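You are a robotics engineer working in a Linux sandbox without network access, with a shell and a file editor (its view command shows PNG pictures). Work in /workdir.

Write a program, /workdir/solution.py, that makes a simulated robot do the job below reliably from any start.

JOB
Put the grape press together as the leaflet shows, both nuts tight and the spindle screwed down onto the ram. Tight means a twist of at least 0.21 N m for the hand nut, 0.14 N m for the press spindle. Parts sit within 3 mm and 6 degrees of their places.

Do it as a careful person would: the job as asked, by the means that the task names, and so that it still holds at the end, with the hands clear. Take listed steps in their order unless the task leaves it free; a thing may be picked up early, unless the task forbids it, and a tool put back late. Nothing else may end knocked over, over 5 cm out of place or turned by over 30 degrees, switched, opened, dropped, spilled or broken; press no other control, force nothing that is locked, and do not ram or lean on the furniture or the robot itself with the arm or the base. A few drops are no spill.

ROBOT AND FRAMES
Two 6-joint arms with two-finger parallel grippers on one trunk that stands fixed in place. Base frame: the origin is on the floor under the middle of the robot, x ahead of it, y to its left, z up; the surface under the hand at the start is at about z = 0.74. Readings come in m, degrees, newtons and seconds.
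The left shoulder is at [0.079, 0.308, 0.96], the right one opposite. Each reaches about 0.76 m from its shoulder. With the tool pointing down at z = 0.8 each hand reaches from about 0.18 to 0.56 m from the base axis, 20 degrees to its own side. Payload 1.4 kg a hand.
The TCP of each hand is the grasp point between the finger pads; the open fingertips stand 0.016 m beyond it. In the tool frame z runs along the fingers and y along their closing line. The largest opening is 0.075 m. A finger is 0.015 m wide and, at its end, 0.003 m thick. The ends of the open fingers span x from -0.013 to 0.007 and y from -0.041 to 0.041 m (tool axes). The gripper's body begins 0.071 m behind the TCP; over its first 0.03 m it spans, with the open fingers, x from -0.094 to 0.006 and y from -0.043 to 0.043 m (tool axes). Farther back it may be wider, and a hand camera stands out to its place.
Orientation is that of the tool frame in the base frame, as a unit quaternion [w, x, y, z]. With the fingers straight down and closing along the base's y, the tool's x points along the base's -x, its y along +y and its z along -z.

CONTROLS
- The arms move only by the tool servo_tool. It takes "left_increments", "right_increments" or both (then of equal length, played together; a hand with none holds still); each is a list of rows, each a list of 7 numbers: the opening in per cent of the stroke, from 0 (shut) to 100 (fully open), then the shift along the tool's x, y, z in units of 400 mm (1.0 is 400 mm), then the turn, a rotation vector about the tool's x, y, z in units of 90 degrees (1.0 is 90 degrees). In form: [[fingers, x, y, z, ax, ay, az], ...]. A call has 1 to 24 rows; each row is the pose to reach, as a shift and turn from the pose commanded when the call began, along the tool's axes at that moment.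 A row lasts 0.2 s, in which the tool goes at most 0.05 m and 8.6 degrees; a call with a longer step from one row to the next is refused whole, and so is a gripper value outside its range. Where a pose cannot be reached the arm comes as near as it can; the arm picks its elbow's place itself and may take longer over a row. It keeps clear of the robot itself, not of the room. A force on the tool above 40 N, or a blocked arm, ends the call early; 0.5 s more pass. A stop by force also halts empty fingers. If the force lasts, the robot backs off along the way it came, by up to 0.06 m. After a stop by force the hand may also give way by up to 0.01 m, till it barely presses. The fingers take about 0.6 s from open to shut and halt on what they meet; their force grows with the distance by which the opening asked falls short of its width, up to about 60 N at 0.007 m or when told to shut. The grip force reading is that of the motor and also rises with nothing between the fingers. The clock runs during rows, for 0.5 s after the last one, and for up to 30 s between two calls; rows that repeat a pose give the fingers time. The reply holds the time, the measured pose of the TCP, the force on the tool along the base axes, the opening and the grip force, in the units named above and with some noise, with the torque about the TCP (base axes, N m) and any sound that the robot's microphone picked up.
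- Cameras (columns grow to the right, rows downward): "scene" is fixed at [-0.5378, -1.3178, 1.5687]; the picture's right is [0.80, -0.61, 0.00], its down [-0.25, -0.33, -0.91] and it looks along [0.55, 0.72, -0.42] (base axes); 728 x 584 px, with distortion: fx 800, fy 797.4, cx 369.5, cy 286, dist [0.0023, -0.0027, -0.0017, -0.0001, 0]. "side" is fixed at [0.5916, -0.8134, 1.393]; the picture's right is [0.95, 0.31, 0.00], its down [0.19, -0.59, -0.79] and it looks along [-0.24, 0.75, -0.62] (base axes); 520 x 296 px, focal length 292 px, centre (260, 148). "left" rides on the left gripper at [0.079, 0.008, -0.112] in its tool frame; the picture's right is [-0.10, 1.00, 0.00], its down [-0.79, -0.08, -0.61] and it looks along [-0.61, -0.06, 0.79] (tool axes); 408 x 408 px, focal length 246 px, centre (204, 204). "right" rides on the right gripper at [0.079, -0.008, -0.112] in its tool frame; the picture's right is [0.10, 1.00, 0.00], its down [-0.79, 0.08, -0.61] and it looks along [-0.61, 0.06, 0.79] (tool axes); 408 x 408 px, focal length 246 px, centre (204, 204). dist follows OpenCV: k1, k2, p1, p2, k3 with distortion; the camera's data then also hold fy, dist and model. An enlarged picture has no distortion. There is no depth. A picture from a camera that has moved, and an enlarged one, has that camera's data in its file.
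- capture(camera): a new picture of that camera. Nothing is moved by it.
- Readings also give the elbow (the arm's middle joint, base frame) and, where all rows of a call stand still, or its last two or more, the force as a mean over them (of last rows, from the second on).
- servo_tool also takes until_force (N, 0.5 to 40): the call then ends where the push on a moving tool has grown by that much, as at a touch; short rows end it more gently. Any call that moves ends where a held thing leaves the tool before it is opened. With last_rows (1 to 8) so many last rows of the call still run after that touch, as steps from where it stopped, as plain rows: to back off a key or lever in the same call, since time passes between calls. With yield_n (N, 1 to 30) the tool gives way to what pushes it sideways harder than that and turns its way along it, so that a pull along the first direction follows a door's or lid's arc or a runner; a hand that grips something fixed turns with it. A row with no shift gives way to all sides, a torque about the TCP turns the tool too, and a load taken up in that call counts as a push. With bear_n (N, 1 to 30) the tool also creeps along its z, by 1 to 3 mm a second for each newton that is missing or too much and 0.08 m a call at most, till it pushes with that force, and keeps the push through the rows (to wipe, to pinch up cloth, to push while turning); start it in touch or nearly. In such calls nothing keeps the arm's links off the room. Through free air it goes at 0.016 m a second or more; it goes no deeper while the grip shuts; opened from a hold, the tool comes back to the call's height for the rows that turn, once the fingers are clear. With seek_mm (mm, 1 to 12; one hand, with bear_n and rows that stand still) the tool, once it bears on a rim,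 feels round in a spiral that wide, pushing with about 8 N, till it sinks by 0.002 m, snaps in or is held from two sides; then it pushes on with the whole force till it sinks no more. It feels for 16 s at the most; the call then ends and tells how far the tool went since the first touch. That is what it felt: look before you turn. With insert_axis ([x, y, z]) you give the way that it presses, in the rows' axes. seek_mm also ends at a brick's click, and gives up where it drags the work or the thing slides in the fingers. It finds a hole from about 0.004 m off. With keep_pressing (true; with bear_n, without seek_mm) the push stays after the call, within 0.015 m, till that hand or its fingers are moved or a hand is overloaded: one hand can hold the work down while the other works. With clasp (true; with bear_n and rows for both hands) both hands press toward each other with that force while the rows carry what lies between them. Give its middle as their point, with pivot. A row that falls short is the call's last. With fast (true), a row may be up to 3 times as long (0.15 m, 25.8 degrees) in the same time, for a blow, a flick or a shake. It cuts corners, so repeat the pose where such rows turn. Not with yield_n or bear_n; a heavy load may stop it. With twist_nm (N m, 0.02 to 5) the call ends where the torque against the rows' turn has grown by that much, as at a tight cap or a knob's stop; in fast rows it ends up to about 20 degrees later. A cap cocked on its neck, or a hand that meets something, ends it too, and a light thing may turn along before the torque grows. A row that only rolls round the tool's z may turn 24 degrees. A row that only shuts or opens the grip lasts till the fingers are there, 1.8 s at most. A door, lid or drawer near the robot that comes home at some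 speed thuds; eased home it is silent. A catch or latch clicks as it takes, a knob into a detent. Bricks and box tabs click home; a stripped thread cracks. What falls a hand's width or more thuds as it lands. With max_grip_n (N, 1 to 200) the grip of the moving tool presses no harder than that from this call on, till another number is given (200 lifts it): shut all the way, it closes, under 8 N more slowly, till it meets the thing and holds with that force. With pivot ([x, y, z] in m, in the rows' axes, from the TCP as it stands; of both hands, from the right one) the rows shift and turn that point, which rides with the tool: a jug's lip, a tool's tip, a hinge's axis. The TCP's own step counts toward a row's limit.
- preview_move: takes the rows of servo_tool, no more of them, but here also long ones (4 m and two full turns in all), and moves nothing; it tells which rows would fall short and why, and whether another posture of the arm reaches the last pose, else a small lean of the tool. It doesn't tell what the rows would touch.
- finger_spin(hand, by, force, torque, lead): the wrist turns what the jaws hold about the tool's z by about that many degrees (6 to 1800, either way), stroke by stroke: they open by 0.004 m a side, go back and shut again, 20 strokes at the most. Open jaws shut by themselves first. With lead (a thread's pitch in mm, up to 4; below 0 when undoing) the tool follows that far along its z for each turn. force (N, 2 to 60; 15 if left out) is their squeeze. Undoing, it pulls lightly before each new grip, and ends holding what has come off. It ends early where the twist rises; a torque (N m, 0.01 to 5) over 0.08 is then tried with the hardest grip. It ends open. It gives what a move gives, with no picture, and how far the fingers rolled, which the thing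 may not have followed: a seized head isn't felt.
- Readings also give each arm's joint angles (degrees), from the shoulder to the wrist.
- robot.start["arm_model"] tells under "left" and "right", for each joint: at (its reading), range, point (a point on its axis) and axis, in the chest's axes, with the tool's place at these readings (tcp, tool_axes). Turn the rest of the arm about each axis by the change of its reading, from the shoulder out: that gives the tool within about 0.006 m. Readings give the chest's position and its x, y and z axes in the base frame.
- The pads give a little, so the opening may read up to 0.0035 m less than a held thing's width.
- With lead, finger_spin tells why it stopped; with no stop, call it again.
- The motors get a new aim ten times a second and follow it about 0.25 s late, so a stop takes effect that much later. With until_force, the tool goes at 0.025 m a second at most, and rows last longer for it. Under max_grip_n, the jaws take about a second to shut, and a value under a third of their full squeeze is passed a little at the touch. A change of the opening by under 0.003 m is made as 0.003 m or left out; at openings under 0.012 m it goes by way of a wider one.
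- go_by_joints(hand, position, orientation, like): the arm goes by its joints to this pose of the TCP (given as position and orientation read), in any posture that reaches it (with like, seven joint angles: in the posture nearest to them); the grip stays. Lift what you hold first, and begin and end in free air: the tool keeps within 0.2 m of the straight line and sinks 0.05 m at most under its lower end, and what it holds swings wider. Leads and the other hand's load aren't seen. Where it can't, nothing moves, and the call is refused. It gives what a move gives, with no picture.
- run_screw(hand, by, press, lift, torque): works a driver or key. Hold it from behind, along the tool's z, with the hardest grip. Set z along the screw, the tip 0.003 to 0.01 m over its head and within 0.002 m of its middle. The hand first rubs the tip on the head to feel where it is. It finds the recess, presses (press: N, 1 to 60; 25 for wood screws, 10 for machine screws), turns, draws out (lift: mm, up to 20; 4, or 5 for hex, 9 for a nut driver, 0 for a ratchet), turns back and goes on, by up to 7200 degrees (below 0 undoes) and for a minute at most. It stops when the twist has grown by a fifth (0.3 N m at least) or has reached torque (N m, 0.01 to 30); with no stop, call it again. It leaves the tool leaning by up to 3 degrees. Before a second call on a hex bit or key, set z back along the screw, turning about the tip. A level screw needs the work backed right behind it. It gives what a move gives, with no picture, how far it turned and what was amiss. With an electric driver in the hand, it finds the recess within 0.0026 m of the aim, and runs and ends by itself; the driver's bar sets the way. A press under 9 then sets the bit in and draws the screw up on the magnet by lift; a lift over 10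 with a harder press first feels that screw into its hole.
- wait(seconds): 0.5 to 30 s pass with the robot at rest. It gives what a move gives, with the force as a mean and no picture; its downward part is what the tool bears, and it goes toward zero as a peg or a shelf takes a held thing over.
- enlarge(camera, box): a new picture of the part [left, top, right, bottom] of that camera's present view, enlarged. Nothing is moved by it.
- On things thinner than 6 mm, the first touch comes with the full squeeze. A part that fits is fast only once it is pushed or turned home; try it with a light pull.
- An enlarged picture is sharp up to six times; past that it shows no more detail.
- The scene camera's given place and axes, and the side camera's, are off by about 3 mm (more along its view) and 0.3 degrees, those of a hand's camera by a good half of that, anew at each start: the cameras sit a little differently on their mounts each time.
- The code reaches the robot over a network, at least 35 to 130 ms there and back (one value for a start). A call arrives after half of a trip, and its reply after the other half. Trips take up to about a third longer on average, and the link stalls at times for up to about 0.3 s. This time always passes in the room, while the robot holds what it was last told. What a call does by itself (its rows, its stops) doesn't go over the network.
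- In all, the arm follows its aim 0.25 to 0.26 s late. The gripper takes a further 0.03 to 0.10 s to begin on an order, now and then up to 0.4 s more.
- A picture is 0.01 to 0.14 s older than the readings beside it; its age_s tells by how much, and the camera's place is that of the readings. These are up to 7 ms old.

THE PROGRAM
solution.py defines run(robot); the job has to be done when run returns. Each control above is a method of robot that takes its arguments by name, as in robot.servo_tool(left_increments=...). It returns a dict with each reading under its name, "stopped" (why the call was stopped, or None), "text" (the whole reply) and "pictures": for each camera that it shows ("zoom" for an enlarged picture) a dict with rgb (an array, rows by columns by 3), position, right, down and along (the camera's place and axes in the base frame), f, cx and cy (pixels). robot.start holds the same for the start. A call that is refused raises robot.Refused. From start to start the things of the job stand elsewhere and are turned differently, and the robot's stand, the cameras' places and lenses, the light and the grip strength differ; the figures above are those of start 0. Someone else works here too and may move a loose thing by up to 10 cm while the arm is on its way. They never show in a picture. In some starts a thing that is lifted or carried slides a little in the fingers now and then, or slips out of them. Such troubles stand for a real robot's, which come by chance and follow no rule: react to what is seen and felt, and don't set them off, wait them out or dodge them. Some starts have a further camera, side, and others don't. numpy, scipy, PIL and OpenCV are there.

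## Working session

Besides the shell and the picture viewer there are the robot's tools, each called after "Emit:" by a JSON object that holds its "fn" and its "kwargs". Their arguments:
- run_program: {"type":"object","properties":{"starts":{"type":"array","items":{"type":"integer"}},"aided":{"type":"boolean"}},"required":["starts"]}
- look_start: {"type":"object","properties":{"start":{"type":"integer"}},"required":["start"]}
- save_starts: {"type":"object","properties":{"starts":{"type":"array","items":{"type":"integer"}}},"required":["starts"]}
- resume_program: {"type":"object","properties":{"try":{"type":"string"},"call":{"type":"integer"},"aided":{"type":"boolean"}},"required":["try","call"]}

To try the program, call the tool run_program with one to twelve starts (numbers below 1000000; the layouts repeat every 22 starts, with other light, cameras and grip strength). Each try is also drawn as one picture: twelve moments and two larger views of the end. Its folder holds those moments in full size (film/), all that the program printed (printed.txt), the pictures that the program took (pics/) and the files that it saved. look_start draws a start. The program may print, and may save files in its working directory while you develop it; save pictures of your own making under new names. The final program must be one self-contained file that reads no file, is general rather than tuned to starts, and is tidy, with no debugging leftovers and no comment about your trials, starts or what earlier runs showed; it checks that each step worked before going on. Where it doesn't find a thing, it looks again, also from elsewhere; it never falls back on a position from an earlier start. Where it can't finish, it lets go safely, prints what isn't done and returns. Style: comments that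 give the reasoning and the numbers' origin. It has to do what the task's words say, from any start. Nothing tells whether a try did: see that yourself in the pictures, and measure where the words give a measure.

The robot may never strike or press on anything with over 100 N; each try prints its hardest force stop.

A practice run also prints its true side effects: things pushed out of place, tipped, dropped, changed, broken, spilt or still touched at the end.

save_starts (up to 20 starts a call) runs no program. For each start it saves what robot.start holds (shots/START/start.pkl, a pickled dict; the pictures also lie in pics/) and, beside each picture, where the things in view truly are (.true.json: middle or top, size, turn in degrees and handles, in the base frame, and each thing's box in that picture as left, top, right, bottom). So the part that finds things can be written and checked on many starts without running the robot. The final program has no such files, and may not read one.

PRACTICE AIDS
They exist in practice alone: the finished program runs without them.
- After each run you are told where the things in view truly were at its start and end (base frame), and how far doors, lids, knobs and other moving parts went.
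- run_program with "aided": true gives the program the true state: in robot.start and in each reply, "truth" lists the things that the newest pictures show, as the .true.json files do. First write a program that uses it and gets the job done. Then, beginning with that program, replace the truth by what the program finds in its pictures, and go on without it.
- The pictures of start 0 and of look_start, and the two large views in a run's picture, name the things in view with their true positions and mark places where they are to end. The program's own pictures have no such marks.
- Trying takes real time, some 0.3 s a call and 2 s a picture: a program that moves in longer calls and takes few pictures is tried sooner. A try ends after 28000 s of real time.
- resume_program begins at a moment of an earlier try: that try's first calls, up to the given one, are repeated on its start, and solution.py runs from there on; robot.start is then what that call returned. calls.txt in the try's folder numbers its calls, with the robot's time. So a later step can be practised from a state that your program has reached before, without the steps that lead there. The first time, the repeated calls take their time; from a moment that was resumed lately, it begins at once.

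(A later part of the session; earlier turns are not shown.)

```bash
cd /workdir && ls -la . src exp && wc -l src/*.py && cat src/a_math.py src/b_arm.py
```

```text
.:
total 56
drwxr-xr-x  9 agent agent  4096 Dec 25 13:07 .
drwxr-xr-x 22 root  root   4096 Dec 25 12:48 ..
drwxr-xr-x  2 agent agent  4096 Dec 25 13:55 exp
drwxr-xr-x  2 agent agent  4096 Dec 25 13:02 mine
-rwxr-xr-x  1 agent agent   599 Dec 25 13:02 mont.py
drwxr-xr-x  2 agent agent  4096 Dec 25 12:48 pics
drwxr-xr-x 24 agent agent  4096 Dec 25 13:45 runs
drwxr-xr-x 42 agent agent  4096 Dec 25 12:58 shots
-rw-r--r--  1 agent agent 15632 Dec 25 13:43 solution.py
drwxr-xr-x  2 agent agent  4096 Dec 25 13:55 src
drwxr-xr-x  3 agent agent  4096 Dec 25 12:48 start0

exp:
total 184
drwxr-xr-x 2 agent agent  4096 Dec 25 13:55 .
drwxr-xr-x 9 agent agent  4096 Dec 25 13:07 ..
-rw-r--r-- 1 agent agent   774 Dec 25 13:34 an1.py
-rw-r--r-- 1 agent agent   857 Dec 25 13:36 an2.py
-rw-r--r-- 1 agent agent  3554 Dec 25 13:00 base.py
-rw-r--r-- 1 agent agent   699 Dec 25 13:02 e1.py
-rw-r--r-- 1 agent agent   884 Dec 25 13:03 e2.py
-rw-r--r-- 1 agent agent  1525 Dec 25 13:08 e3.py
-rw-r--r-- 1 agent agent   853 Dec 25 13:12 e4.py
-rw-r--r-- 1 agent agent   788 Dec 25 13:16 e5.py
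-rw-r--r-- 1 agent agent   806 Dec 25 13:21 e6.py
-rw-r--r-- 1 agent agent 67707 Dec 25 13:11 err.pkl
-rw-r--r-- 1 agent agent   575 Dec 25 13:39 hd.py
-rw-r--r-- 1 agent agent  3718 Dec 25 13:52 load.py
-rw-r--r-- 1 agent agent  1457 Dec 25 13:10 m_err.py
-rw-r--r-- 1 agent agent  2072 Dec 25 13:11 m_err2.py
-rw-r--r-- 1 agent agent  1969 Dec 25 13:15 m_fing.py
-rw-r--r-- 1 agent agent   773 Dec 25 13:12 m_fr.py
-rw-r--r-- 1 agent agent   674 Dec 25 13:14 m_hand.py
-rw-r--r-- 1 agent agent  2245 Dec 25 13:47 m_more.py
-rw-r--r-- 1 agent agent  3285 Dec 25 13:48 m_more2.py
-rw-r--r-- 1 agent agent  1128 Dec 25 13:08 m_pan.py
-rw-r--r-- 1 agent agent  3644 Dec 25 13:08 m_parts.py
-rw-r--r-- 1 agent agent  1061 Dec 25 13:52 m_sp.py
-rw-r--r-- 1 agent agent  3010 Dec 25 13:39 t1.py
-rw-r--r-- 1 agent agent  1145 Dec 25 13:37 t2.py
-rw-r--r-- 1 agent agent  1082 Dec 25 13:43 t3.py
-rw-r--r-- 1 agent agent  3062 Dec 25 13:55 t_det.py
-rw-r--r-- 1 agent agent  7548 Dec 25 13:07 vis0.py

src:
total 80
drwxr-xr-x 2 agent agent  4096 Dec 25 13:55 .
drwxr-xr-x 9 agent agent  4096 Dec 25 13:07 ..
-rw-r--r-- 1 agent agent  3047 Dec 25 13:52 a_math.py
-rw-r--r-- 1 agent agent 11791 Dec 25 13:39 b_arm.py
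-rw-r--r-- 1 agent agent 15023 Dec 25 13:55 c_shapes.py
-rw-r--r-- 1 agent agent 10999 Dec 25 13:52 d_vision.py
-rw-r--r-- 1 agent agent  2406 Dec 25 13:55 e_kinds.py
-rw-r--r-- 1 agent agent  4685 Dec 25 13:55 f_belief.py
-rw-r--r-- 1 agent agent 14356 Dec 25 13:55 g_world.py
  118 src/a_math.py
  237 src/b_arm.py
  325 src/c_shapes.py
  202 src/d_vision.py
   49 src/e_kinds.py
  120 src/f_belief.py
  264 src/g_world.py
 1315 total
import itertools
import math
from functools import cached_property

import cv2
import numpy as np
from numpy.lib.stride_tricks import sliding_window_view

# ---------------------------------------------------------------------------
# Poses: 4 x 4 matrices, metres and radians unless a name says otherwise
# ---------------------------------------------------------------------------
MM = 0.001
DEG = math.pi / 180
X, Y, Z = np.eye(3)


def unit(v):
    v = np.asarray(v, float)
    return v / np.maximum(np.linalg.norm(v, axis=-1, keepdims=True), 1e-12)


def norm(v):
    return float(np.linalg.norm(v))


def lengths(v):
    return np.sqrt(np.einsum("...i,...i", v, v))


def wrap(angle):
    return (angle + math.pi) % math.tau - math.pi


def shift(x=0.0, y=0.0, z=0.0):
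    T = np.eye(4)
    T[:3, 3] = x, y, z
    return T


def turn(vector, about=None):
    """The turn by a rotation vector, about the origin or about a given point."""
    T = np.eye(4)
    T[:3, :3] = cv2.Rodrigues(np.asarray(vector, float))[0]
    if about is not None:
        T[:3, 3] = about - T[:3, :3] @ about
    return T


def turn_of(T):
    """The rotation vector of a pose."""
    R = T[:3, :3]
    v = np.array([R[2, 1] - R[1, 2], R[0, 2] - R[2, 0], R[1, 0] - R[0, 1]]) / 2
    if norm(v) < 1e-3 and np.trace(R) < 0:
        return cv2.Rodrigues(np.ascontiguousarray(R))[0].ravel()
    return unit(v) * math.atan2(norm(v), (np.trace(R) - 1) / 2)


def inv(T):
    U = np.eye(4)
    U[:3, :3] = T[:3, :3].T
    U[:3, 3] = -T[:3, :3].T @ T[:3, 3]
    return U


def apply(T, points):
    return np.asarray(points, float) @ T[:3, :3].T + T[:3, 3]


def nudged(T, step):
    """T shifted by step[:3] and turned about its own origin by step[3:], both along the base axes."""
    return shift(*step[:3]) @ turn(step[3:], T[:3, 3]) @ T


def gap(A, B):
    """The step that nudges A onto B."""
    return np.r_[B[:3, 3] - A[:3, 3], turn_of(B @ inv(A))]


def moved(T, step):
    """T shifted by step[:3] and turned by step[3:], both along its own axes."""
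    return T @ shift(*step[:3]) @ turn(step[3:])


def step_to(A, B):
    """The step that moves A onto B."""
    D = inv(A) @ B
    return np.r_[D[:3, 3], turn_of(D)]


def adjoint(T):
    """Turns a small step along T's own axes into the same motion, told in the frame that T is given in."""
    A = np.zeros((6, 6))
    A[:3, :3] = A[3:, 3:] = T[:3, :3]
    A[:3, 3:] = np.cross(T[:3, 3], T[:3, :3].T).T
    return A


def spread(mm, degrees):
    """The covariance of a step. Either value may be one number or one for each axis."""
    return np.diag(np.r_[np.ones(3) * mm * MM, np.ones(3) * degrees * DEG] ** 2)


def ramp(value, zero, one):
    return np.clip((value - zero) / (one - zero), 0, 1)


def placed(x, y, z, yaw=0.0):
    return shift(x, y, z) @ turn(Z * yaw)


def yaw_of(T):
    return math.atan2(T[1, 0], T[0, 0])


def swing(a, b):
    """The shortest rotation vector that takes direction a to direction b."""
    c = np.cross(a, b)
    return unit(c) * math.atan2(norm(c), np.dot(a, b))


# ---------------------------------------------------------------------------
# The arms. Link lengths and joint ranges are those of robot.start["arm_model"], put in one
# form for both sides: yaw, three pitches, wrist yaw and roll.
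# ---------------------------------------------------------------------------
SHOULDER = np.array([0.06, 0.3, 0.0])       # the left yaw axis, from the chest
SHOULDER_OFFSET, UPPER_ARM, WRIST_LINK = 0.02, 0.264, 0.074
FOREARM = np.array([-0.06, 0.0, 0.245])
WRIST_TO_TCP = np.array([0.044, 0.0, 0.1663])
# The yaw is kept to the front, and the elbow (straight at 14 degrees) always a little bent.
LOWEST = np.array([-115, -86, 27, -86, -84, -116]) * DEG
HIGHEST = np.array([115, 116, 172, 86, 84, 116]) * DEG
# How far each joint's friction lets it stand from its command, as the readings show.
PLAY = np.array([0.3, 0.8, 0.6, 0.45, 0.45, 0.47]) * DEG
STROKE = 0.075
ROW_SHIFT, ROW_TURN, MOST_ROWS = 0.048, 8.4 * DEG, 24   # just within what servo_tool takes

# A finger's sections as the cameras show them, in mm in the tool frame: z, front x, back x, thickness.
FINGER = np.array([[16, 6, -5, 2.5], [0, 6.5, -14.5, 4.5], [-20, 8, -32.5, 9.5], [-52, 6, -60, 22]])


def spins(axis, angles):
    """A stack of poses, turned about base axis 0, 1 or 2."""
    i, j = (axis + 1) % 3, (axis + 2) % 3
    T = np.tile(np.eye(4), np.shape(angles) + (1, 1))
    T[..., i, i] = T[..., j, j] = np.cos(angles)
    T[..., j, i] = np.sin(angles)
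    T[..., i, j] = -T[..., j, i]
    return T


def finger_balls():
    """Balls (x, y, z, radius) that fill the finger on the +y side of a shut gripper."""
    balls = []
    for z in (14.5, 10.5, 6, 0, -7, -15, -24, -35, -47):
        front, back, thick = (np.interp(-z, -FINGER[:, 0], FINGER[:, k]) for k in (1, 2, 3))
        count = math.ceil((front - back - thick) / max(4.0, 0.7 * thick)) + 1
        balls += [(x, thick / 2, z, thick / 2) for x in np.linspace(front - thick / 2, back + thick / 2, count)]
    return np.array(balls + [(-68, 10, -52, 10), (-84, 10, -52, 10)]) * MM


def body_balls(sign):
    """Balls for the gripper's body, its roll motor, and the camera on its stalk."""
    balls = [(x, y, -76, 17) for x in (-8, -32, -56, -80) for y in (-40, -14, 14, 40)]
    balls += [(-44, 0, z, 35) for z in (-105, -135)]
    balls += [(x, 4 * sign, -125, 11) for x in (0, 20, 40, 60)] + [(87, 8 * sign, -122, 20)]
    return np.array(balls) * MM


FINGER_BALLS = finger_balls()
LINK_BALLS = {1: np.array([(0, 0, z, 45) for z in (0, 60, 120, 180)] + [(0, 0, 264, 55)]) * MM,
              2: np.array([(-55, 0, 20, 52)] + [(-60, 0, z, 34) for z in (75, 115, 155, 195)] + [(-60, 0, 245, 45)]) * MM,
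              3: np.array([(0, 0, 74, 40), (-45, 0, 70, 36)]) * MM}


class Chain:
    """The geometry of one arm. Every method takes single values or stacks of them."""

    def __init__(self, side, chest):
        self.sign = 1 if side == "left" else -1
        self.base = np.asarray(chest, float) + SHOULDER * [1, self.sign, 1]
        self.body = body_balls(self.sign)

    def frames(self, q):
        """The frame of each joint, then that of the tool."""
        q = np.asarray(q)
        offsets = self.base, X * SHOULDER_OFFSET, Z * UPPER_ARM, FOREARM, Z * WRIST_LINK, 0 * Z
        frames, T = [], np.eye(4)
        for k, (axis, offset) in enumerate(zip((2, 1, 1, 1, 0, 2), offsets)):
            T = T @ shift(*offset) @ spins(axis, q[..., k])
            frames.append(T)
        return frames + [T @ shift(*WRIST_TO_TCP)]

    def tool(self, q):
        return self.frames(q)[-1]

    def jacobian(self, q):
        """How the TCP shifts and the tool turns (base axes) with each joint."""
        frames = self.frames(q)
        axes = [T[:3, axis] for T, axis in zip(frames, (2, 1, 1, 1, 0, 2))]
        return np.array([np.r_[np.cross(a, frames[-1][:3, 3] - T[:3, 3]), a] for a, T in zip(axes, frames)]).T

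    def joints(self, T):
        """The elbow-up joints for a tool pose. Out of reach, the elbow comes out straight."""
        R = T[..., :3, :3]
        wrist = T[..., :3, 3] - R @ WRIST_TO_TCP - self.base
        yaw = np.arctan2(wrist[..., 1], wrist[..., 0])
        L = spins(2, -yaw)[..., :3, :3] @ R
        pitch = np.arctan2(L[..., 0, 2], L[..., 2, 2]) % math.tau
        sideways = -np.arcsin(np.clip(L[..., 1, 2], -1, 1))
        roll = np.arctan2(L[..., 1, 0], L[..., 1, 1])
        out = np.hypot(wrist[..., 0], wrist[..., 1]) - SHOULDER_OFFSET - WRIST_LINK * np.sin(pitch)
        up = wrist[..., 2] - WRIST_LINK * np.cos(pitch)
        a, b = UPPER_ARM, norm(FOREARM)
        bend = np.arccos(np.clip((out ** 2 + up ** 2 - a * a - b * b) / (2 * a * b), -1, 1))
        shoulder = np.arctan2(out, up) - np.arctan2(b * np.sin(bend), a + b * np.cos(bend))
        elbow = bend + math.atan2(-FOREARM[0], FOREARM[2])
        return np.stack([yaw, shoulder, elbow, pitch - shoulder - elbow, sideways, roll], axis=-1)

    def balls(self, q, opening):
        """Centres and radii of balls that fill the arm: first the fingers, then the body, then the links."""
        frames = self.frames(q)
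        finger = FINGER_BALLS + [0, opening / 2, 0, 0]
        groups = [(frames[-1], np.vstack([finger, finger * [1, -1, 1, 1], self.body]))]
        groups += [(frames[k], balls) for k, balls in LINK_BALLS.items()]
        centres = [balls[:, :3] @ np.swapaxes(T[..., :3, :3], -1, -2) + T[..., None, :3, 3] for T, balls in groups]
        return np.concatenate(centres, axis=-2), np.concatenate([balls[:, 3] for _, balls in groups])


def slack(q):
    """How far the joint nearest to an end of its range is from it; below zero, the pose is out of reach."""
    return np.minimum(q - LOWEST, HIGHEST - q).min(axis=-1)


def read_pose(reply, side):
    w, *v = unit(reply[side + "_orientation"])
    return shift(*reply[side + "_position"]) @ turn(unit(v) * 2 * math.atan2(norm(v), w))


class Arm(Chain):
    """Drives one arm to joint values as they are read, making up for the joints' friction and sag.

    A joint stays put while its command lies within a band round it, and trails at that band's end when
    it moves. The band's middle (sag) and half width (play) are learnt as the arm works.
    """

    def __init__(self, robot, side):
        super().__init__(side, robot.start["chest position"])
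        self.robot, self.side = robot, side
        self.note(robot.start)
        self.command = self.read.copy()
        self.width = STROKE                  # the opening asked for
        self.band = np.c_[np.zeros(6), PLAY]
        self.band_doubt = np.tile(np.diag([0.3 * DEG, 0.2 * DEG]) ** 2, (6, 1, 1))

    def note(self, reply):
        self.read = read_pose(reply, self.side)
        self.q = self.joints(self.read)
        self.angles = list(reply[self.side + "_joint angles"])
        self.opening = reply[self.side + "_opening"]
        self.torque = np.array(reply[self.side + "_ft_torque"])

    def send(self, poses, widths=None, **options):
        """Commands the poses, a row each. Returns why the robot stopped, or None."""
        plan = list(zip(poses, widths or [self.width] * len(poses)))
        for first in range(0, len(plan), MOST_ROWS):
            part = plan[first:first + MOST_ROWS]
            steps = [(inv(self.command) @ T, width) for T, width in part]
            rows = [[100 * width / STROKE, *(D[:3, 3] / 0.4), *(turn_of(D) / (90 * DEG))] for D, width in steps]
            reply = self.robot.servo_tool(**{self.side + "_increments": np.array(rows).tolist()}, **options)
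            self.note(reply)
            self.command, self.width = part[-1]
            if reply["stopped"]:
                self.command = self.read.copy()     # as the robot does after a stop
                return reply["stopped"]
        return None

    def rows_through(self, commands, pace=1.0):
        """Poses through the joint commands, as few as rows of `pace` times the full length allow."""
        poses, q = [self.command], self.joints(self.command)
        for goal in commands:
            for count in itertools.count(1):
                more = list(self.tool(np.linspace(q, goal, count + 1)[1:]))
                steps = np.array([gap(A, B) for A, B in zip(poses[-1:] + more, more)])
                if max(lengths(steps[:, :3]).max() / ROW_SHIFT, lengths(steps[:, 3:]).max() / ROW_TURN) <= pace:
                    break
            poses, q = poses + more, goal
        return poses[1:]

    def lead(self, path):
        """Commands for a joint path, each at the end of the band toward which its joint moves."""
        sag, play = self.band.T
        ahead = np.clip(self.joints(self.command) - self.q, sag - play, sag + play)
        commands, last = [], self.q
        for q in path:
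            moving = np.abs(q - last) > 0.04 * DEG
            ahead = np.where(moving, sag + play * np.sign(q - last), ahead)
            if not commands:
                commands.append(self.q + ahead)     # takes up the play, so that all joints start together
            last = np.where(moving, q, last)
            commands.append(last + ahead)
        return commands

    def follow(self, path, pace=1.0, **options):
        """Moves along a joint path. Returns why the robot stopped, or None."""
        before = self.q
        poses = self.rows_through(self.lead(path), pace)
        stopped = self.send(poses + poses[-1:], **options)
        far = min(1.0, norm(self.q - before) / (60 * DEG))
        self.band_doubt += far * np.diag([0.2 * DEG, 0.08 * DEG]) ** 2
        return stopped

    def load_changed(self):
        self.band_doubt[1:4, 0, 0] += (0.5 * DEG) ** 2

    def jump(self, command):
        """A short step by joints: unlike rows it is exact, and doesn't build on the last command."""
        T = self.tool(command)
        half = turn_of(T) / 2
        quaternion = [math.cos(norm(half)), *(unit(half) * math.sin(norm(half))).tolist()]
        try:
            self.note(self.robot.go_by_joints(hand=self.side, position=T[:3, 3].tolist(), orientation=quaternion,
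                                              like=self.angles))
            self.command = T
        except self.robot.Refused:
            self.send(self.rows_through([command]))

    def settle(self, q, within=0.5 * MM, tip=(0, 0, 0), tries=6):
        """Corrects in free air until `tip` (tool frame) is read that near its place, sideways.

        Height counts half as much, and a turn by a lever of 0.04 m.
        """
        goal = self.tool(q) @ shift(*tip)
        for _ in range(tries):
            error = gap(self.read @ shift(*tip), goal)
            if max(norm(error[:2]), abs(error[2]) / 2, 0.04 * norm(error[3:])) < within:
                break
            before, command = self.q, self.lead([q])[-1]
            self.jump(command)
            way = np.sign(q - before) * (np.abs(q - before) > 0.04 * DEG)
            for k in np.flatnonzero(way):
                # A joint that didn't stir has its band's end a little farther still.
                stuck = (self.q[k] - before[k]) * way[k] < 0.03 * DEG
                ahead = command[k] - self.q[k] + stuck * way[k] * 0.08 * DEG
                h, P = np.array([1, way[k]]), self.band_doubt[k] + np.diag([0.05 * DEG, 0.01 * DEG]) ** 2
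                gain = P @ h / (h @ P @ h + (0.1 * DEG) ** 2)
                self.band[k] += gain * (ahead - h @ self.band[k])
                self.band_doubt[k] = P - np.outer(gain, h @ P)
            self.band[:, 1] = np.clip(self.band[:, 1], 0.3 * PLAY, 3 * PLAY)

    def relax(self):
        """Puts the command in the middle of the friction band, so that the arm pushes on nothing."""
        self.send(self.rows_through([self.q + self.band[:, 0]]))

    def fingers(self, width):
        return self.send([self.command], [min(width, STROKE)])
```

```bash
cd /workdir && cat src/c_shapes.py src/e_kinds.py
```

```text
# ---------------------------------------------------------------------------
# Shapes: edges to find a thing by, solids to keep clear of and to be hidden by
# ---------------------------------------------------------------------------
RED, WARM, BLACK, PALE = range(4)       # paint; wood and brass; knobs; steel and white plastic
OUT, IN, UP, DOWN = (1, 0), (-1, 0), (0, 1), (0, -1)    # face normals of round things: radial, axial
ENDLESS = 9000.0


def radial(degrees):
    angles = np.asarray(degrees) * DEG
    return np.stack([np.cos(angles), np.sin(angles), 0 * angles], axis=-1)


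class Shape:
    """Built in mm, kept in m.

    An edge is a row of samples, each with its two faces' normals. A sharp edge shows while either face
    does. A bevelled one shows only as the outline, its radius out from the sample, and so does the flank
    of a cylinder (side +1 or -1). A solid is what a box and an upright ring have in common.
    """

    def __init__(self, spacing):
        self.spacing, self.samples, self.solids, self.marks = spacing, [], [], []

    def edge(self, points, tangents, a, b, length, bevel=0.0, side=0):
        count = len(points)
        columns = [np.broadcast_to(v, (count, 3)) for v in (points * MM, tangents, a, b)]
        self.samples.append(np.c_[(*columns, np.tile([bevel * MM, side, length * MM / count], (count, 1)))])

    def shares(self, length):
        count = max(2, round(length / self.spacing))
        return (np.arange(count) + 0.5) / count

    def line(self, start, end, a, b, bevel=0.0, side=0):
        way = np.subtract(end, start, dtype=float)
        self.edge(start + np.outer(self.shares(norm(way)), way), unit(way), a, b, norm(way), bevel, side)

    def arc(self, centre, radius, a, b, start=0, end=360, bevel=0.0):
        length = radius * (end - start) * DEG
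        out = radial(start + (end - start) * self.shares(max(length, self.spacing * (end - start) / 24)))
        self.edge(centre + radius * out, np.cross(Z, out), out * a[0] + Z * a[1], out * b[0] + Z * b[1], length, bevel)

    def hole(self, x, y, z, radius, face=UP):
        self.arc((x, y, z), radius, face, face)

    def solid(self, stuff, low, high, ring=(0, 0, 0, ENDLESS)):
        self.solids.append([*low, *high, *ring, stuff])

    def ring(self, stuff, x, y, inner, outer, bottom, top, from_x=-ENDLESS):
        self.solid(stuff, (max(x - outer, from_x), y - outer, bottom), (x + outer, y + outer, top), (x, y, inner, outer))

    def cylinder(self, stuff, x, y, radius, bottom, top, ends=(DOWN, UP), bore=0):
        for side in (-1, 1):
            self.line((x, y, bottom), (x, y, top), 0 * Z, 0 * Z, radius, side)
        for end in ends:
            self.arc((x, y, top if end == UP else bottom), radius, OUT, end)
        self.ring(stuff, x, y, bore, radius, bottom, top)

    def box(self, stuff, low, high, bevel=0.0):
        corners = np.array([low, high]) + [[bevel], [-bevel]]
        for k, i, j in ((0, 1, 2), (1, 2, 0), (2, 0, 1)):
            for m, n in itertools.product((0, 1), repeat=2):
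                ends = corners.astype(float)
                ends[:, i], ends[:, j] = corners[m, i], corners[n, j]
                self.line(*ends, np.eye(3)[i] * (2 * m - 1), np.eye(3)[j] * (2 * n - 1), bevel)
        self.solid(stuff, np.add(low, 0.3 * bevel), np.subtract(high, 0.3 * bevel))

    def knob(self, lobes, radius, corner, dip, bottom, top):
        """A polygon with round corners, whose sides dip in a little."""
        half = 180 / lobes
        for angle in np.arange(lobes) * 2 * half:
            here, there = (radius - corner) * radial([angle, angle + 2 * half])
            before, after = radial([angle - half, angle + half])
            for z, end in ((bottom, DOWN), (top, UP)):
                out = after * (corner - dip) + Z * z
                self.line(here + out, there + out, after, Z * end[1])
                self.arc(here + Z * z, corner, OUT, end, angle - half, angle + half)
            self.line(here + Z * bottom, here + Z * top, before, after, corner)
        self.ring(BLACK, 0, 0, 0, (radius - corner) * math.cos(half * DEG) + corner - dip, bottom, top)

    def done(self):
        E, S = np.vstack(self.samples), np.array(self.solids, float)
        self.points, self.tangents, self.face_a, self.face_b = (E[:, k:k + 3] for k in (0, 3, 6, 9))
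        self.bevel, self.side, self.length = E[:, 12:].T
        self.low, self.high, self.axis = S[:, 0:3] * MM, S[:, 3:6] * MM, S[:, 6:8] * MM
        self.inner, self.outer = S[:, 8] * MM, S[:, 9] * MM
        self.bounds = np.array([self.low.min(axis=0), self.high.max(axis=0)])
        self.middle = self.bounds.mean(axis=0)
        # The skin: points spread evenly just over the surface; under each is a spot to take the colour at.
        cloud = np.random.default_rng(0).uniform(self.bounds[0] - MM, self.bounds[1] + MM, (12000, 3))
        self.skin = cloud[np.abs(self.distance(cloud) - MM) < 0.8 * MM][:260]
        slope = np.stack([self.distance(self.skin + e * 1e-5) - self.distance(self.skin) for e in np.eye(3)], axis=1)
        self.spots = self.skin - unit(slope) * (self.distance(self.skin)[:, None] + MM)
        self.stuff = S[self.distances(self.skin).argmin(axis=1), 10].astype(int)
        if self.marks:
            marks = np.array(self.marks)
            self.spots, self.stuff = marks[:, :3] * MM, marks[:, 3].astype(int)
            self.skin = self.spots + Z * MM
        self.radius = lengths(np.vstack([self.skin, self.points]) - self.middle).max()
        return self

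    def distances(self, points):
        """From each point to each solid; below zero inside."""
        p = points[..., None, :]
        box = np.maximum(self.low - p, p - self.high)
        away = lengths(p[..., :2] - self.axis)
        ring = np.maximum(np.where(self.inner > 0, self.inner - away, -1), away - self.outer)
        flat = np.maximum(lengths(np.maximum(box[..., :2], 0)) + np.minimum(box[..., :2].max(axis=-1), 0), ring)
        return np.hypot(np.maximum(flat, 0), np.maximum(box[..., 2], 0)) + np.minimum(np.maximum(flat, box[..., 2]), 0)

    def distance(self, points):
        return self.distances(points).min(axis=-1)

    def hides(self, points, eye):
        """Whether a solid lies between each point and the eye."""
        p, way = points[:, None], (eye - points + 1e-12)[:, None]
        near, far = (self.low - p) / way, (self.high - p) / way
        enter = np.maximum(np.minimum(near, far).max(axis=-1), 0)
        leave = np.minimum(np.maximum(near, far).min(axis=-1), 1)
        off, flat = p[..., :2] - self.axis, lengths(way[..., :2])
        closest = -(off * way[..., :2]).sum(axis=-1) / flat ** 2
        miss = (off ** 2).sum(axis=-1) - (closest * flat) ** 2
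        outer, inner = (np.sqrt(np.maximum(r ** 2 - miss, 0)) / flat for r in (self.outer, self.inner))
        enter, leave = np.maximum(enter, closest - outer), np.minimum(leave, closest + outer)
        return ((enter < leave) & ((enter < closest - inner) | (leave > closest + inner))).any(axis=1)

    def outline(self, eye, most=None):
        """The edge samples seen from the eye: points, the same just off the surface, tangents, lengths."""
        sight = unit(eye - self.points)
        a, b = (self.face_a * sight).sum(axis=1), (self.face_b * sight).sum(axis=1)
        shown = np.flatnonzero((self.side != 0) | np.where(self.bevel > 0, a * b < 0, np.maximum(a, b) > 0.05))
        if most and len(shown) > most:
            shown = shown[np.linspace(0, len(shown) - 1, most).astype(int)]
        tangents, side, bevel = self.tangents[shown], self.side[shown], self.bevel[shown, None]
        outward = self.face_a[shown] + self.face_b[shown]
        across = unit(np.cross(tangents, sight[shown]))
        across *= np.where(side != 0, side, np.sign((across * outward).sum(axis=1)))[:, None]
        points = self.points[shown] + across * bevel
        lifted = points + 0.4 * MM * np.where(bevel > 0, across, outward)
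        seen = ~self.hides(lifted, eye)
        return points[seen], lifted[seen], tangents[seen], self.length[shown][seen]


# The sizes below (mm) were measured in enlarged pictures of the parts. Each part's origin is in the
# middle of its underside, z up as it sits in the press.
FLOOR, ROD_X, ROD_TOP = 12, 100, 170
DISH_FLOOR, EYE_X, EYE_Y, EYE_TOP = 3, 10, 77, 78
LEG, RAM_HEIGHT, TUBE_LENGTH, BAR_HEIGHT, NUT_HEIGHT, SPINDLE_LENGTH = 22, 100, 113, 22, 18, 82
PEG_Y, PEG_FOOT, PEG_TOP, HOLDER_TOP = 35, 16, 51, 40
STAPLE_HOLES, SPINDLE_HOLE = (-70, -5), 68


def pan_shape():
    """The origin is on the table under the ring's middle; the rods are along x, the spout points to -y."""
    s = Shape(3.5)
    s.box(RED, (-122.2, -90.1, 1.9), (122.2, 90.1, 11.8), bevel=4.9)
    for radius, face in ((74, OUT), (68, IN)):
        s.arc(Z * 23.6, radius, face, UP, -78, 258)
        s.arc(Z * 11.8, radius, face, face, -78, 258)
    s.ring(RED, 0, 0, 68, 74, 11, 23.6)
    for sign in (-1, 1):
        s.cylinder(PALE, sign * ROD_X, 0, 5, 11.8, 148, ends=(UP,))
        s.cylinder(PALE, sign * ROD_X, 0, 3.85, 148, ROD_TOP - 1, ends=())
        s.arc((sign * ROD_X, 0, ROD_TOP), 2.9, (1, 1), UP)
        s.box(RED, (sign * 11.7 - 2, -118, 11.8), (sign * 11.7 + 2, -74, 23.6))
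    return s.done()


def dish_shape():
    s = Shape(3)
    s.cylinder(PALE, 0, 0, 55, 0, 17, bore=52)
    s.arc(Z * 17, 52, IN, UP)
    s.arc(Z * DISH_FLOOR, 52, IN, IN)
    s.ring(PALE, 0, 0, 0, 52, 0, DISH_FLOOR - 0.5)
    return s.done()


def half_shape():
    """The origin is the basket's axis; nine staves bulge toward +x, with two hoops and two eyes."""
    s = Shape(4)
    for middle in range(-80, 81, 20):
        for radius, face in ((65.2, OUT), (57.3, IN)):
            s.arc(0 * Z, radius, face, DOWN, middle - 8.6, middle + 8.6)
            s.arc(Z * 85, radius, face, UP, middle - 8.6, middle + 8.6)
        # Between staves only the gap's middle is taken, since its two sides are too close to tell apart.
        for sign in (-1, 1) if abs(middle) == 80 else ():
            out = radial(middle + sign * 8.8)
            end = sign * np.cross(Z, out)
            if sign * middle > 0:
                s.line(out * 57.3, out * 57.3 + Z * 85, -out, end)
                s.line(out * 65.2, out * 65.2 + Z * 85, out, end)
                s.line(out * 57.3 + Z * 85, out * 65.2 + Z * 85, Z, end)
    s.ring(WARM, 0, 0, 57.3, 65.2, 0, 85, from_x=1.7)
    for bottom, top in ((16, 28), (64, 77)):
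        s.arc(Z * bottom, 66.3, OUT, DOWN, -88, 88)
        s.arc(Z * top, 66.3, OUT, UP, -88, 88)
        s.ring(PALE, 0, 0, 65, 66.3, bottom, top, from_x=1.7)
    for y in (-EYE_Y, EYE_Y):
        s.cylinder(PALE, EYE_X, y, 8.5, 62, EYE_TOP)
        s.hole(EYE_X, y, EYE_TOP, 5.7)
    return s.done()


def staple_shape():
    s = Shape(1.5)
    s.box(WARM, (-16, -6, LEG), (16, 6, 38), bevel=2)
    for x in (-EYE_X, EYE_X):
        s.cylinder(PALE, x, 0, 2.75, 3, LEG, ends=())
        s.ring(PALE, x, 0, 0, 1.5, 0, 3)
    return s.done()


def ram_shape():
    s = Shape(3)
    s.cylinder(WARM, 0, 0, 49, 2, 14, ends=())
    s.arc(Z * 2, 47, OUT, DOWN, bevel=2)
    s.arc(Z * 14, 47, OUT, UP, bevel=2)
    s.ring(WARM, 0, 0, 0, 47.5, 0, 16)
    s.cylinder(WARM, 0, 0, 15, 16, 94, ends=(DOWN,))
    s.cylinder(PALE, 0, 0, 15, 94, RAM_HEIGHT)
    return s.done()


def tube_shape():
    s = Shape(2)
    s.cylinder(PALE, 0, 0, 9.5, 0, TUBE_LENGTH, bore=6)
    s.hole(0, 0, TUBE_LENGTH, 6.7)
    s.hole(0, 0, 0, 6.7, DOWN)
    return s.done()


def bar_shape():
    s = Shape(3)
    s.box(RED, (-118, -15, 0), (118, 15, BAR_HEIGHT))
    for x, radius in ((-ROD_X, 6), (0, 6.85), (ROD_X, 6)):
        s.hole(x, 0, BAR_HEIGHT, radius)
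        s.hole(x, 0, 0, radius, DOWN)
    return s.done()


def nut_shape():
    s = Shape(1.5)
    s.knob(8, 16, 3.8, 0.3, 4.5, 15.2)
    s.ring(BLACK, 0, 0, 0, 14, 15, NUT_HEIGHT - 0.2)
    s.arc(Z * NUT_HEIGHT, 14.3, OUT, UP, bevel=0.1)
    s.cylinder(BLACK, 0, 0, 8.4, 0, 4.5, ends=(DOWN,))
    s.hole(0, 0, NUT_HEIGHT, 4.3)
    s.hole(0, 0, 0, 4.3, DOWN)
    return s.done()


def spindle_shape():
    s = Shape(2)
    s.knob(6, 25, 5.5, 0.1, 67.8, 81.2)
    s.ring(BLACK, 0, 0, 0, 20, 66.5, SPINDLE_LENGTH - 0.5)
    s.cylinder(BLACK, 0, 0, 9.2, 60.5, 66.5, ends=(DOWN,))
    s.cylinder(PALE, 0, 0, 5.5, 5, 60.5, ends=())
    s.arc(0 * Z, 3, (1, -1), DOWN)
    s.ring(PALE, 0, 0, 0, 3, 0, 5)
    return s.done()


def stand_shape(half_x, half_y, top):
    """A white block on a thin black foot."""
    s = Shape(4)
    s.box(PALE, (-half_x, -half_y, 3.7), (half_x, half_y, top))
    return s


def tube_stand_shape():
    s = stand_shape(30, 70, PEG_FOOT)
    for y in (-PEG_Y, PEG_Y):
        s.ring(PALE, 0, y, 0, 5, PEG_FOOT, PEG_TOP)
    return s.done()


def holder_shape():
    s = stand_shape(105, 27.5, HOLDER_TOP)
    for x, leg in itertools.product(STAPLE_HOLES, (-EYE_X, EYE_X)):
        s.hole(x + leg, 0, HOLDER_TOP, 4.1)
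    s.hole(SPINDLE_HOLE, 0, HOLDER_TOP, 7.1)
    return s.done()


def leaflet_shape():
    """An A3 board, y up its face, with its panels' frames, the red of its drawings and a prop behind."""
    s = Shape(8)
    s.box(PALE, (-210, 0, -5), (210, 297, 0))
    s.solid(PALE, (-90, 60, -110), (90, 220, -5))
    frames = [((-199, y), (199, y)) for y in (9, 95.5, 182, 268)]
    frames += [((x, bottom), (x, top)) for x, bottom, top in
               ((-199, 9, 268), (-99.5, 9, 268), (0, 95.5, 268), (49.7, 9, 95.5), (99.5, 95.5, 268), (199, 9, 268))]
    square = [(82, 21.5), (159, 21.5), (159, 79.5), (82, 79.5)]
    for start, end in frames + list(zip(square, square[1:] + square[:1])):
        s.line((*start, 0), (*end, 0), Z, Z)
    s.marks += [(x, y, 0, RED) for x in (89, 96, 145, 152) for y in (28, 35, 66, 73)]
    s.marks += [(x, y, 0, RED) for x, y in ((-60, 35), (-45, 30), (-30, 24), (-10, 20), (5, 30))]
    for x, y in [(-150, 9)] + list(itertools.product((-150, -50, 50, 150), (95.5, 182))):
        s.marks += [(x + dx, y + dy, 0, RED) for dx, dy in ((-26, 18), (18, 10))]
        s.marks += [(x + dx, y + dy, 0, PALE) for dx, dy in ((-40, 45), (42, 45), (-15, 78))]
    return s.done()


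def fingers_shape(opening):
    """Both fingers as the hand's own camera sees them: the edges of their front faces."""
    s = Shape(2)
    half = opening / MM / 2
    sections = [(15.5, 6, 1, 2), (0, 6.5, 0.3, 4.5), (-20, 8, 1.5, 9.5), (-40, 6.8, 1.8, 18.5)]
    for sign in (-1, 1):
        for (z0, x0, *near), (z1, x1, *far) in zip(sections, sections[1:]):
            for y0, y1 in zip(near, far):
                s.line((x0, sign * (half + y0), z0), (x1, sign * (half + y1), z1), X, X)
    s.solid(BLACK, (-60, -40, -70), (0, 40, -60))
    return s.done()


def trunk_shape():
    """The beam that carries the arms, the column under it and the mast on it; the origin is the chest."""
    s = Shape(50)
    s.box(BLACK, (-190, -440, -125), (135, 440, -67))
    s.solid(BLACK, (-130, -90, -900), (50, 90, -125))
    s.ring(BLACK, 0, 0, 0, 32, -67, 800)
    return s.done()


# ---------------------------------------------------------------------------
# The kinds of things: how they lie on the table, and where the fingers can take them
# ---------------------------------------------------------------------------
TABLE = 0.74
UPRIGHT = np.eye(4)


def tipped(axis, degrees, height):
    """A way to lie: tipped about an axis, with the origin that many mm over the table."""
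    return shift(0, 0, height * MM) @ turn(axis * degrees * DEG)


class Kind:
    """`period` is the turn about its z (degrees) after which it looks the same; 0 for a smooth round thing."""

    def __init__(self, name, shape, count, period, rests=(UPRIGHT,)):
        self.name, self.shape, self.count, self.period, self.rests = name, shape, count, period, rests
        self.round = period < 90
        self.stuff = int(np.bincount(shape.stuff, np.where(shape.stuff == PALE, 0.25, 1)).argmax())

    def lying(self, step):
        """Its poses on the table, `step` degrees apart, each with its middle over the origin."""
        poses = []
        for rest in self.rests:
            standing = abs(rest[2, 2]) > 0.99
            yaws = np.arange(0, max(self.period, 1) if standing else 360, step)
            rolls = (0, self.period / 2) if self.round and self.period and not standing else (0,)
            for yaw, roll in itertools.product(yaws, rolls):
                pose = turn(Z * yaw * DEG) @ rest @ turn(Z * roll * DEG)
                poses.append(shift(*-apply(pose, self.shape.middle)[:2], TABLE) @ pose)
        return poses


PAN = Kind("pan", pan_shape(), 1, 360)
LEAFLET = Kind("leaflet", leaflet_shape(), 1, 360, [tipped(X, 60, 5)])
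HOLDER = Kind("parts holder", holder_shape(), 1, 360)
TUBE_STAND = Kind("spacer holder", tube_stand_shape(), 1, 180)
DISH = Kind("strainer dish", dish_shape(), 1, 0)
HALF = Kind("basket half", half_shape(), 2, 360)
STAPLE = Kind("staple", staple_shape(), 2, 180, [UPRIGHT, tipped(X, 90, 6)])
RAM = Kind("ram", ram_shape(), 1, 0)
TUBE = Kind("spacer tube", tube_shape(), 2, 0)
BAR = Kind("crossbar", bar_shape(), 1, 180)
NUT = Kind("nut", nut_shape(), 2, 45)
SPINDLE = Kind("spindle", spindle_shape(), 1, 60, [tipped(Y, 73, 5), tipped(X, 180, SPINDLE_LENGTH), UPRIGHT])
# Large things first: once they are known, their pieces can't be taken for small ones.
KINDS = PAN, LEAFLET, HALF, RAM, BAR, HOLDER, DISH, TUBE_STAND, TUBE, SPINDLE, NUT, STAPLE
```

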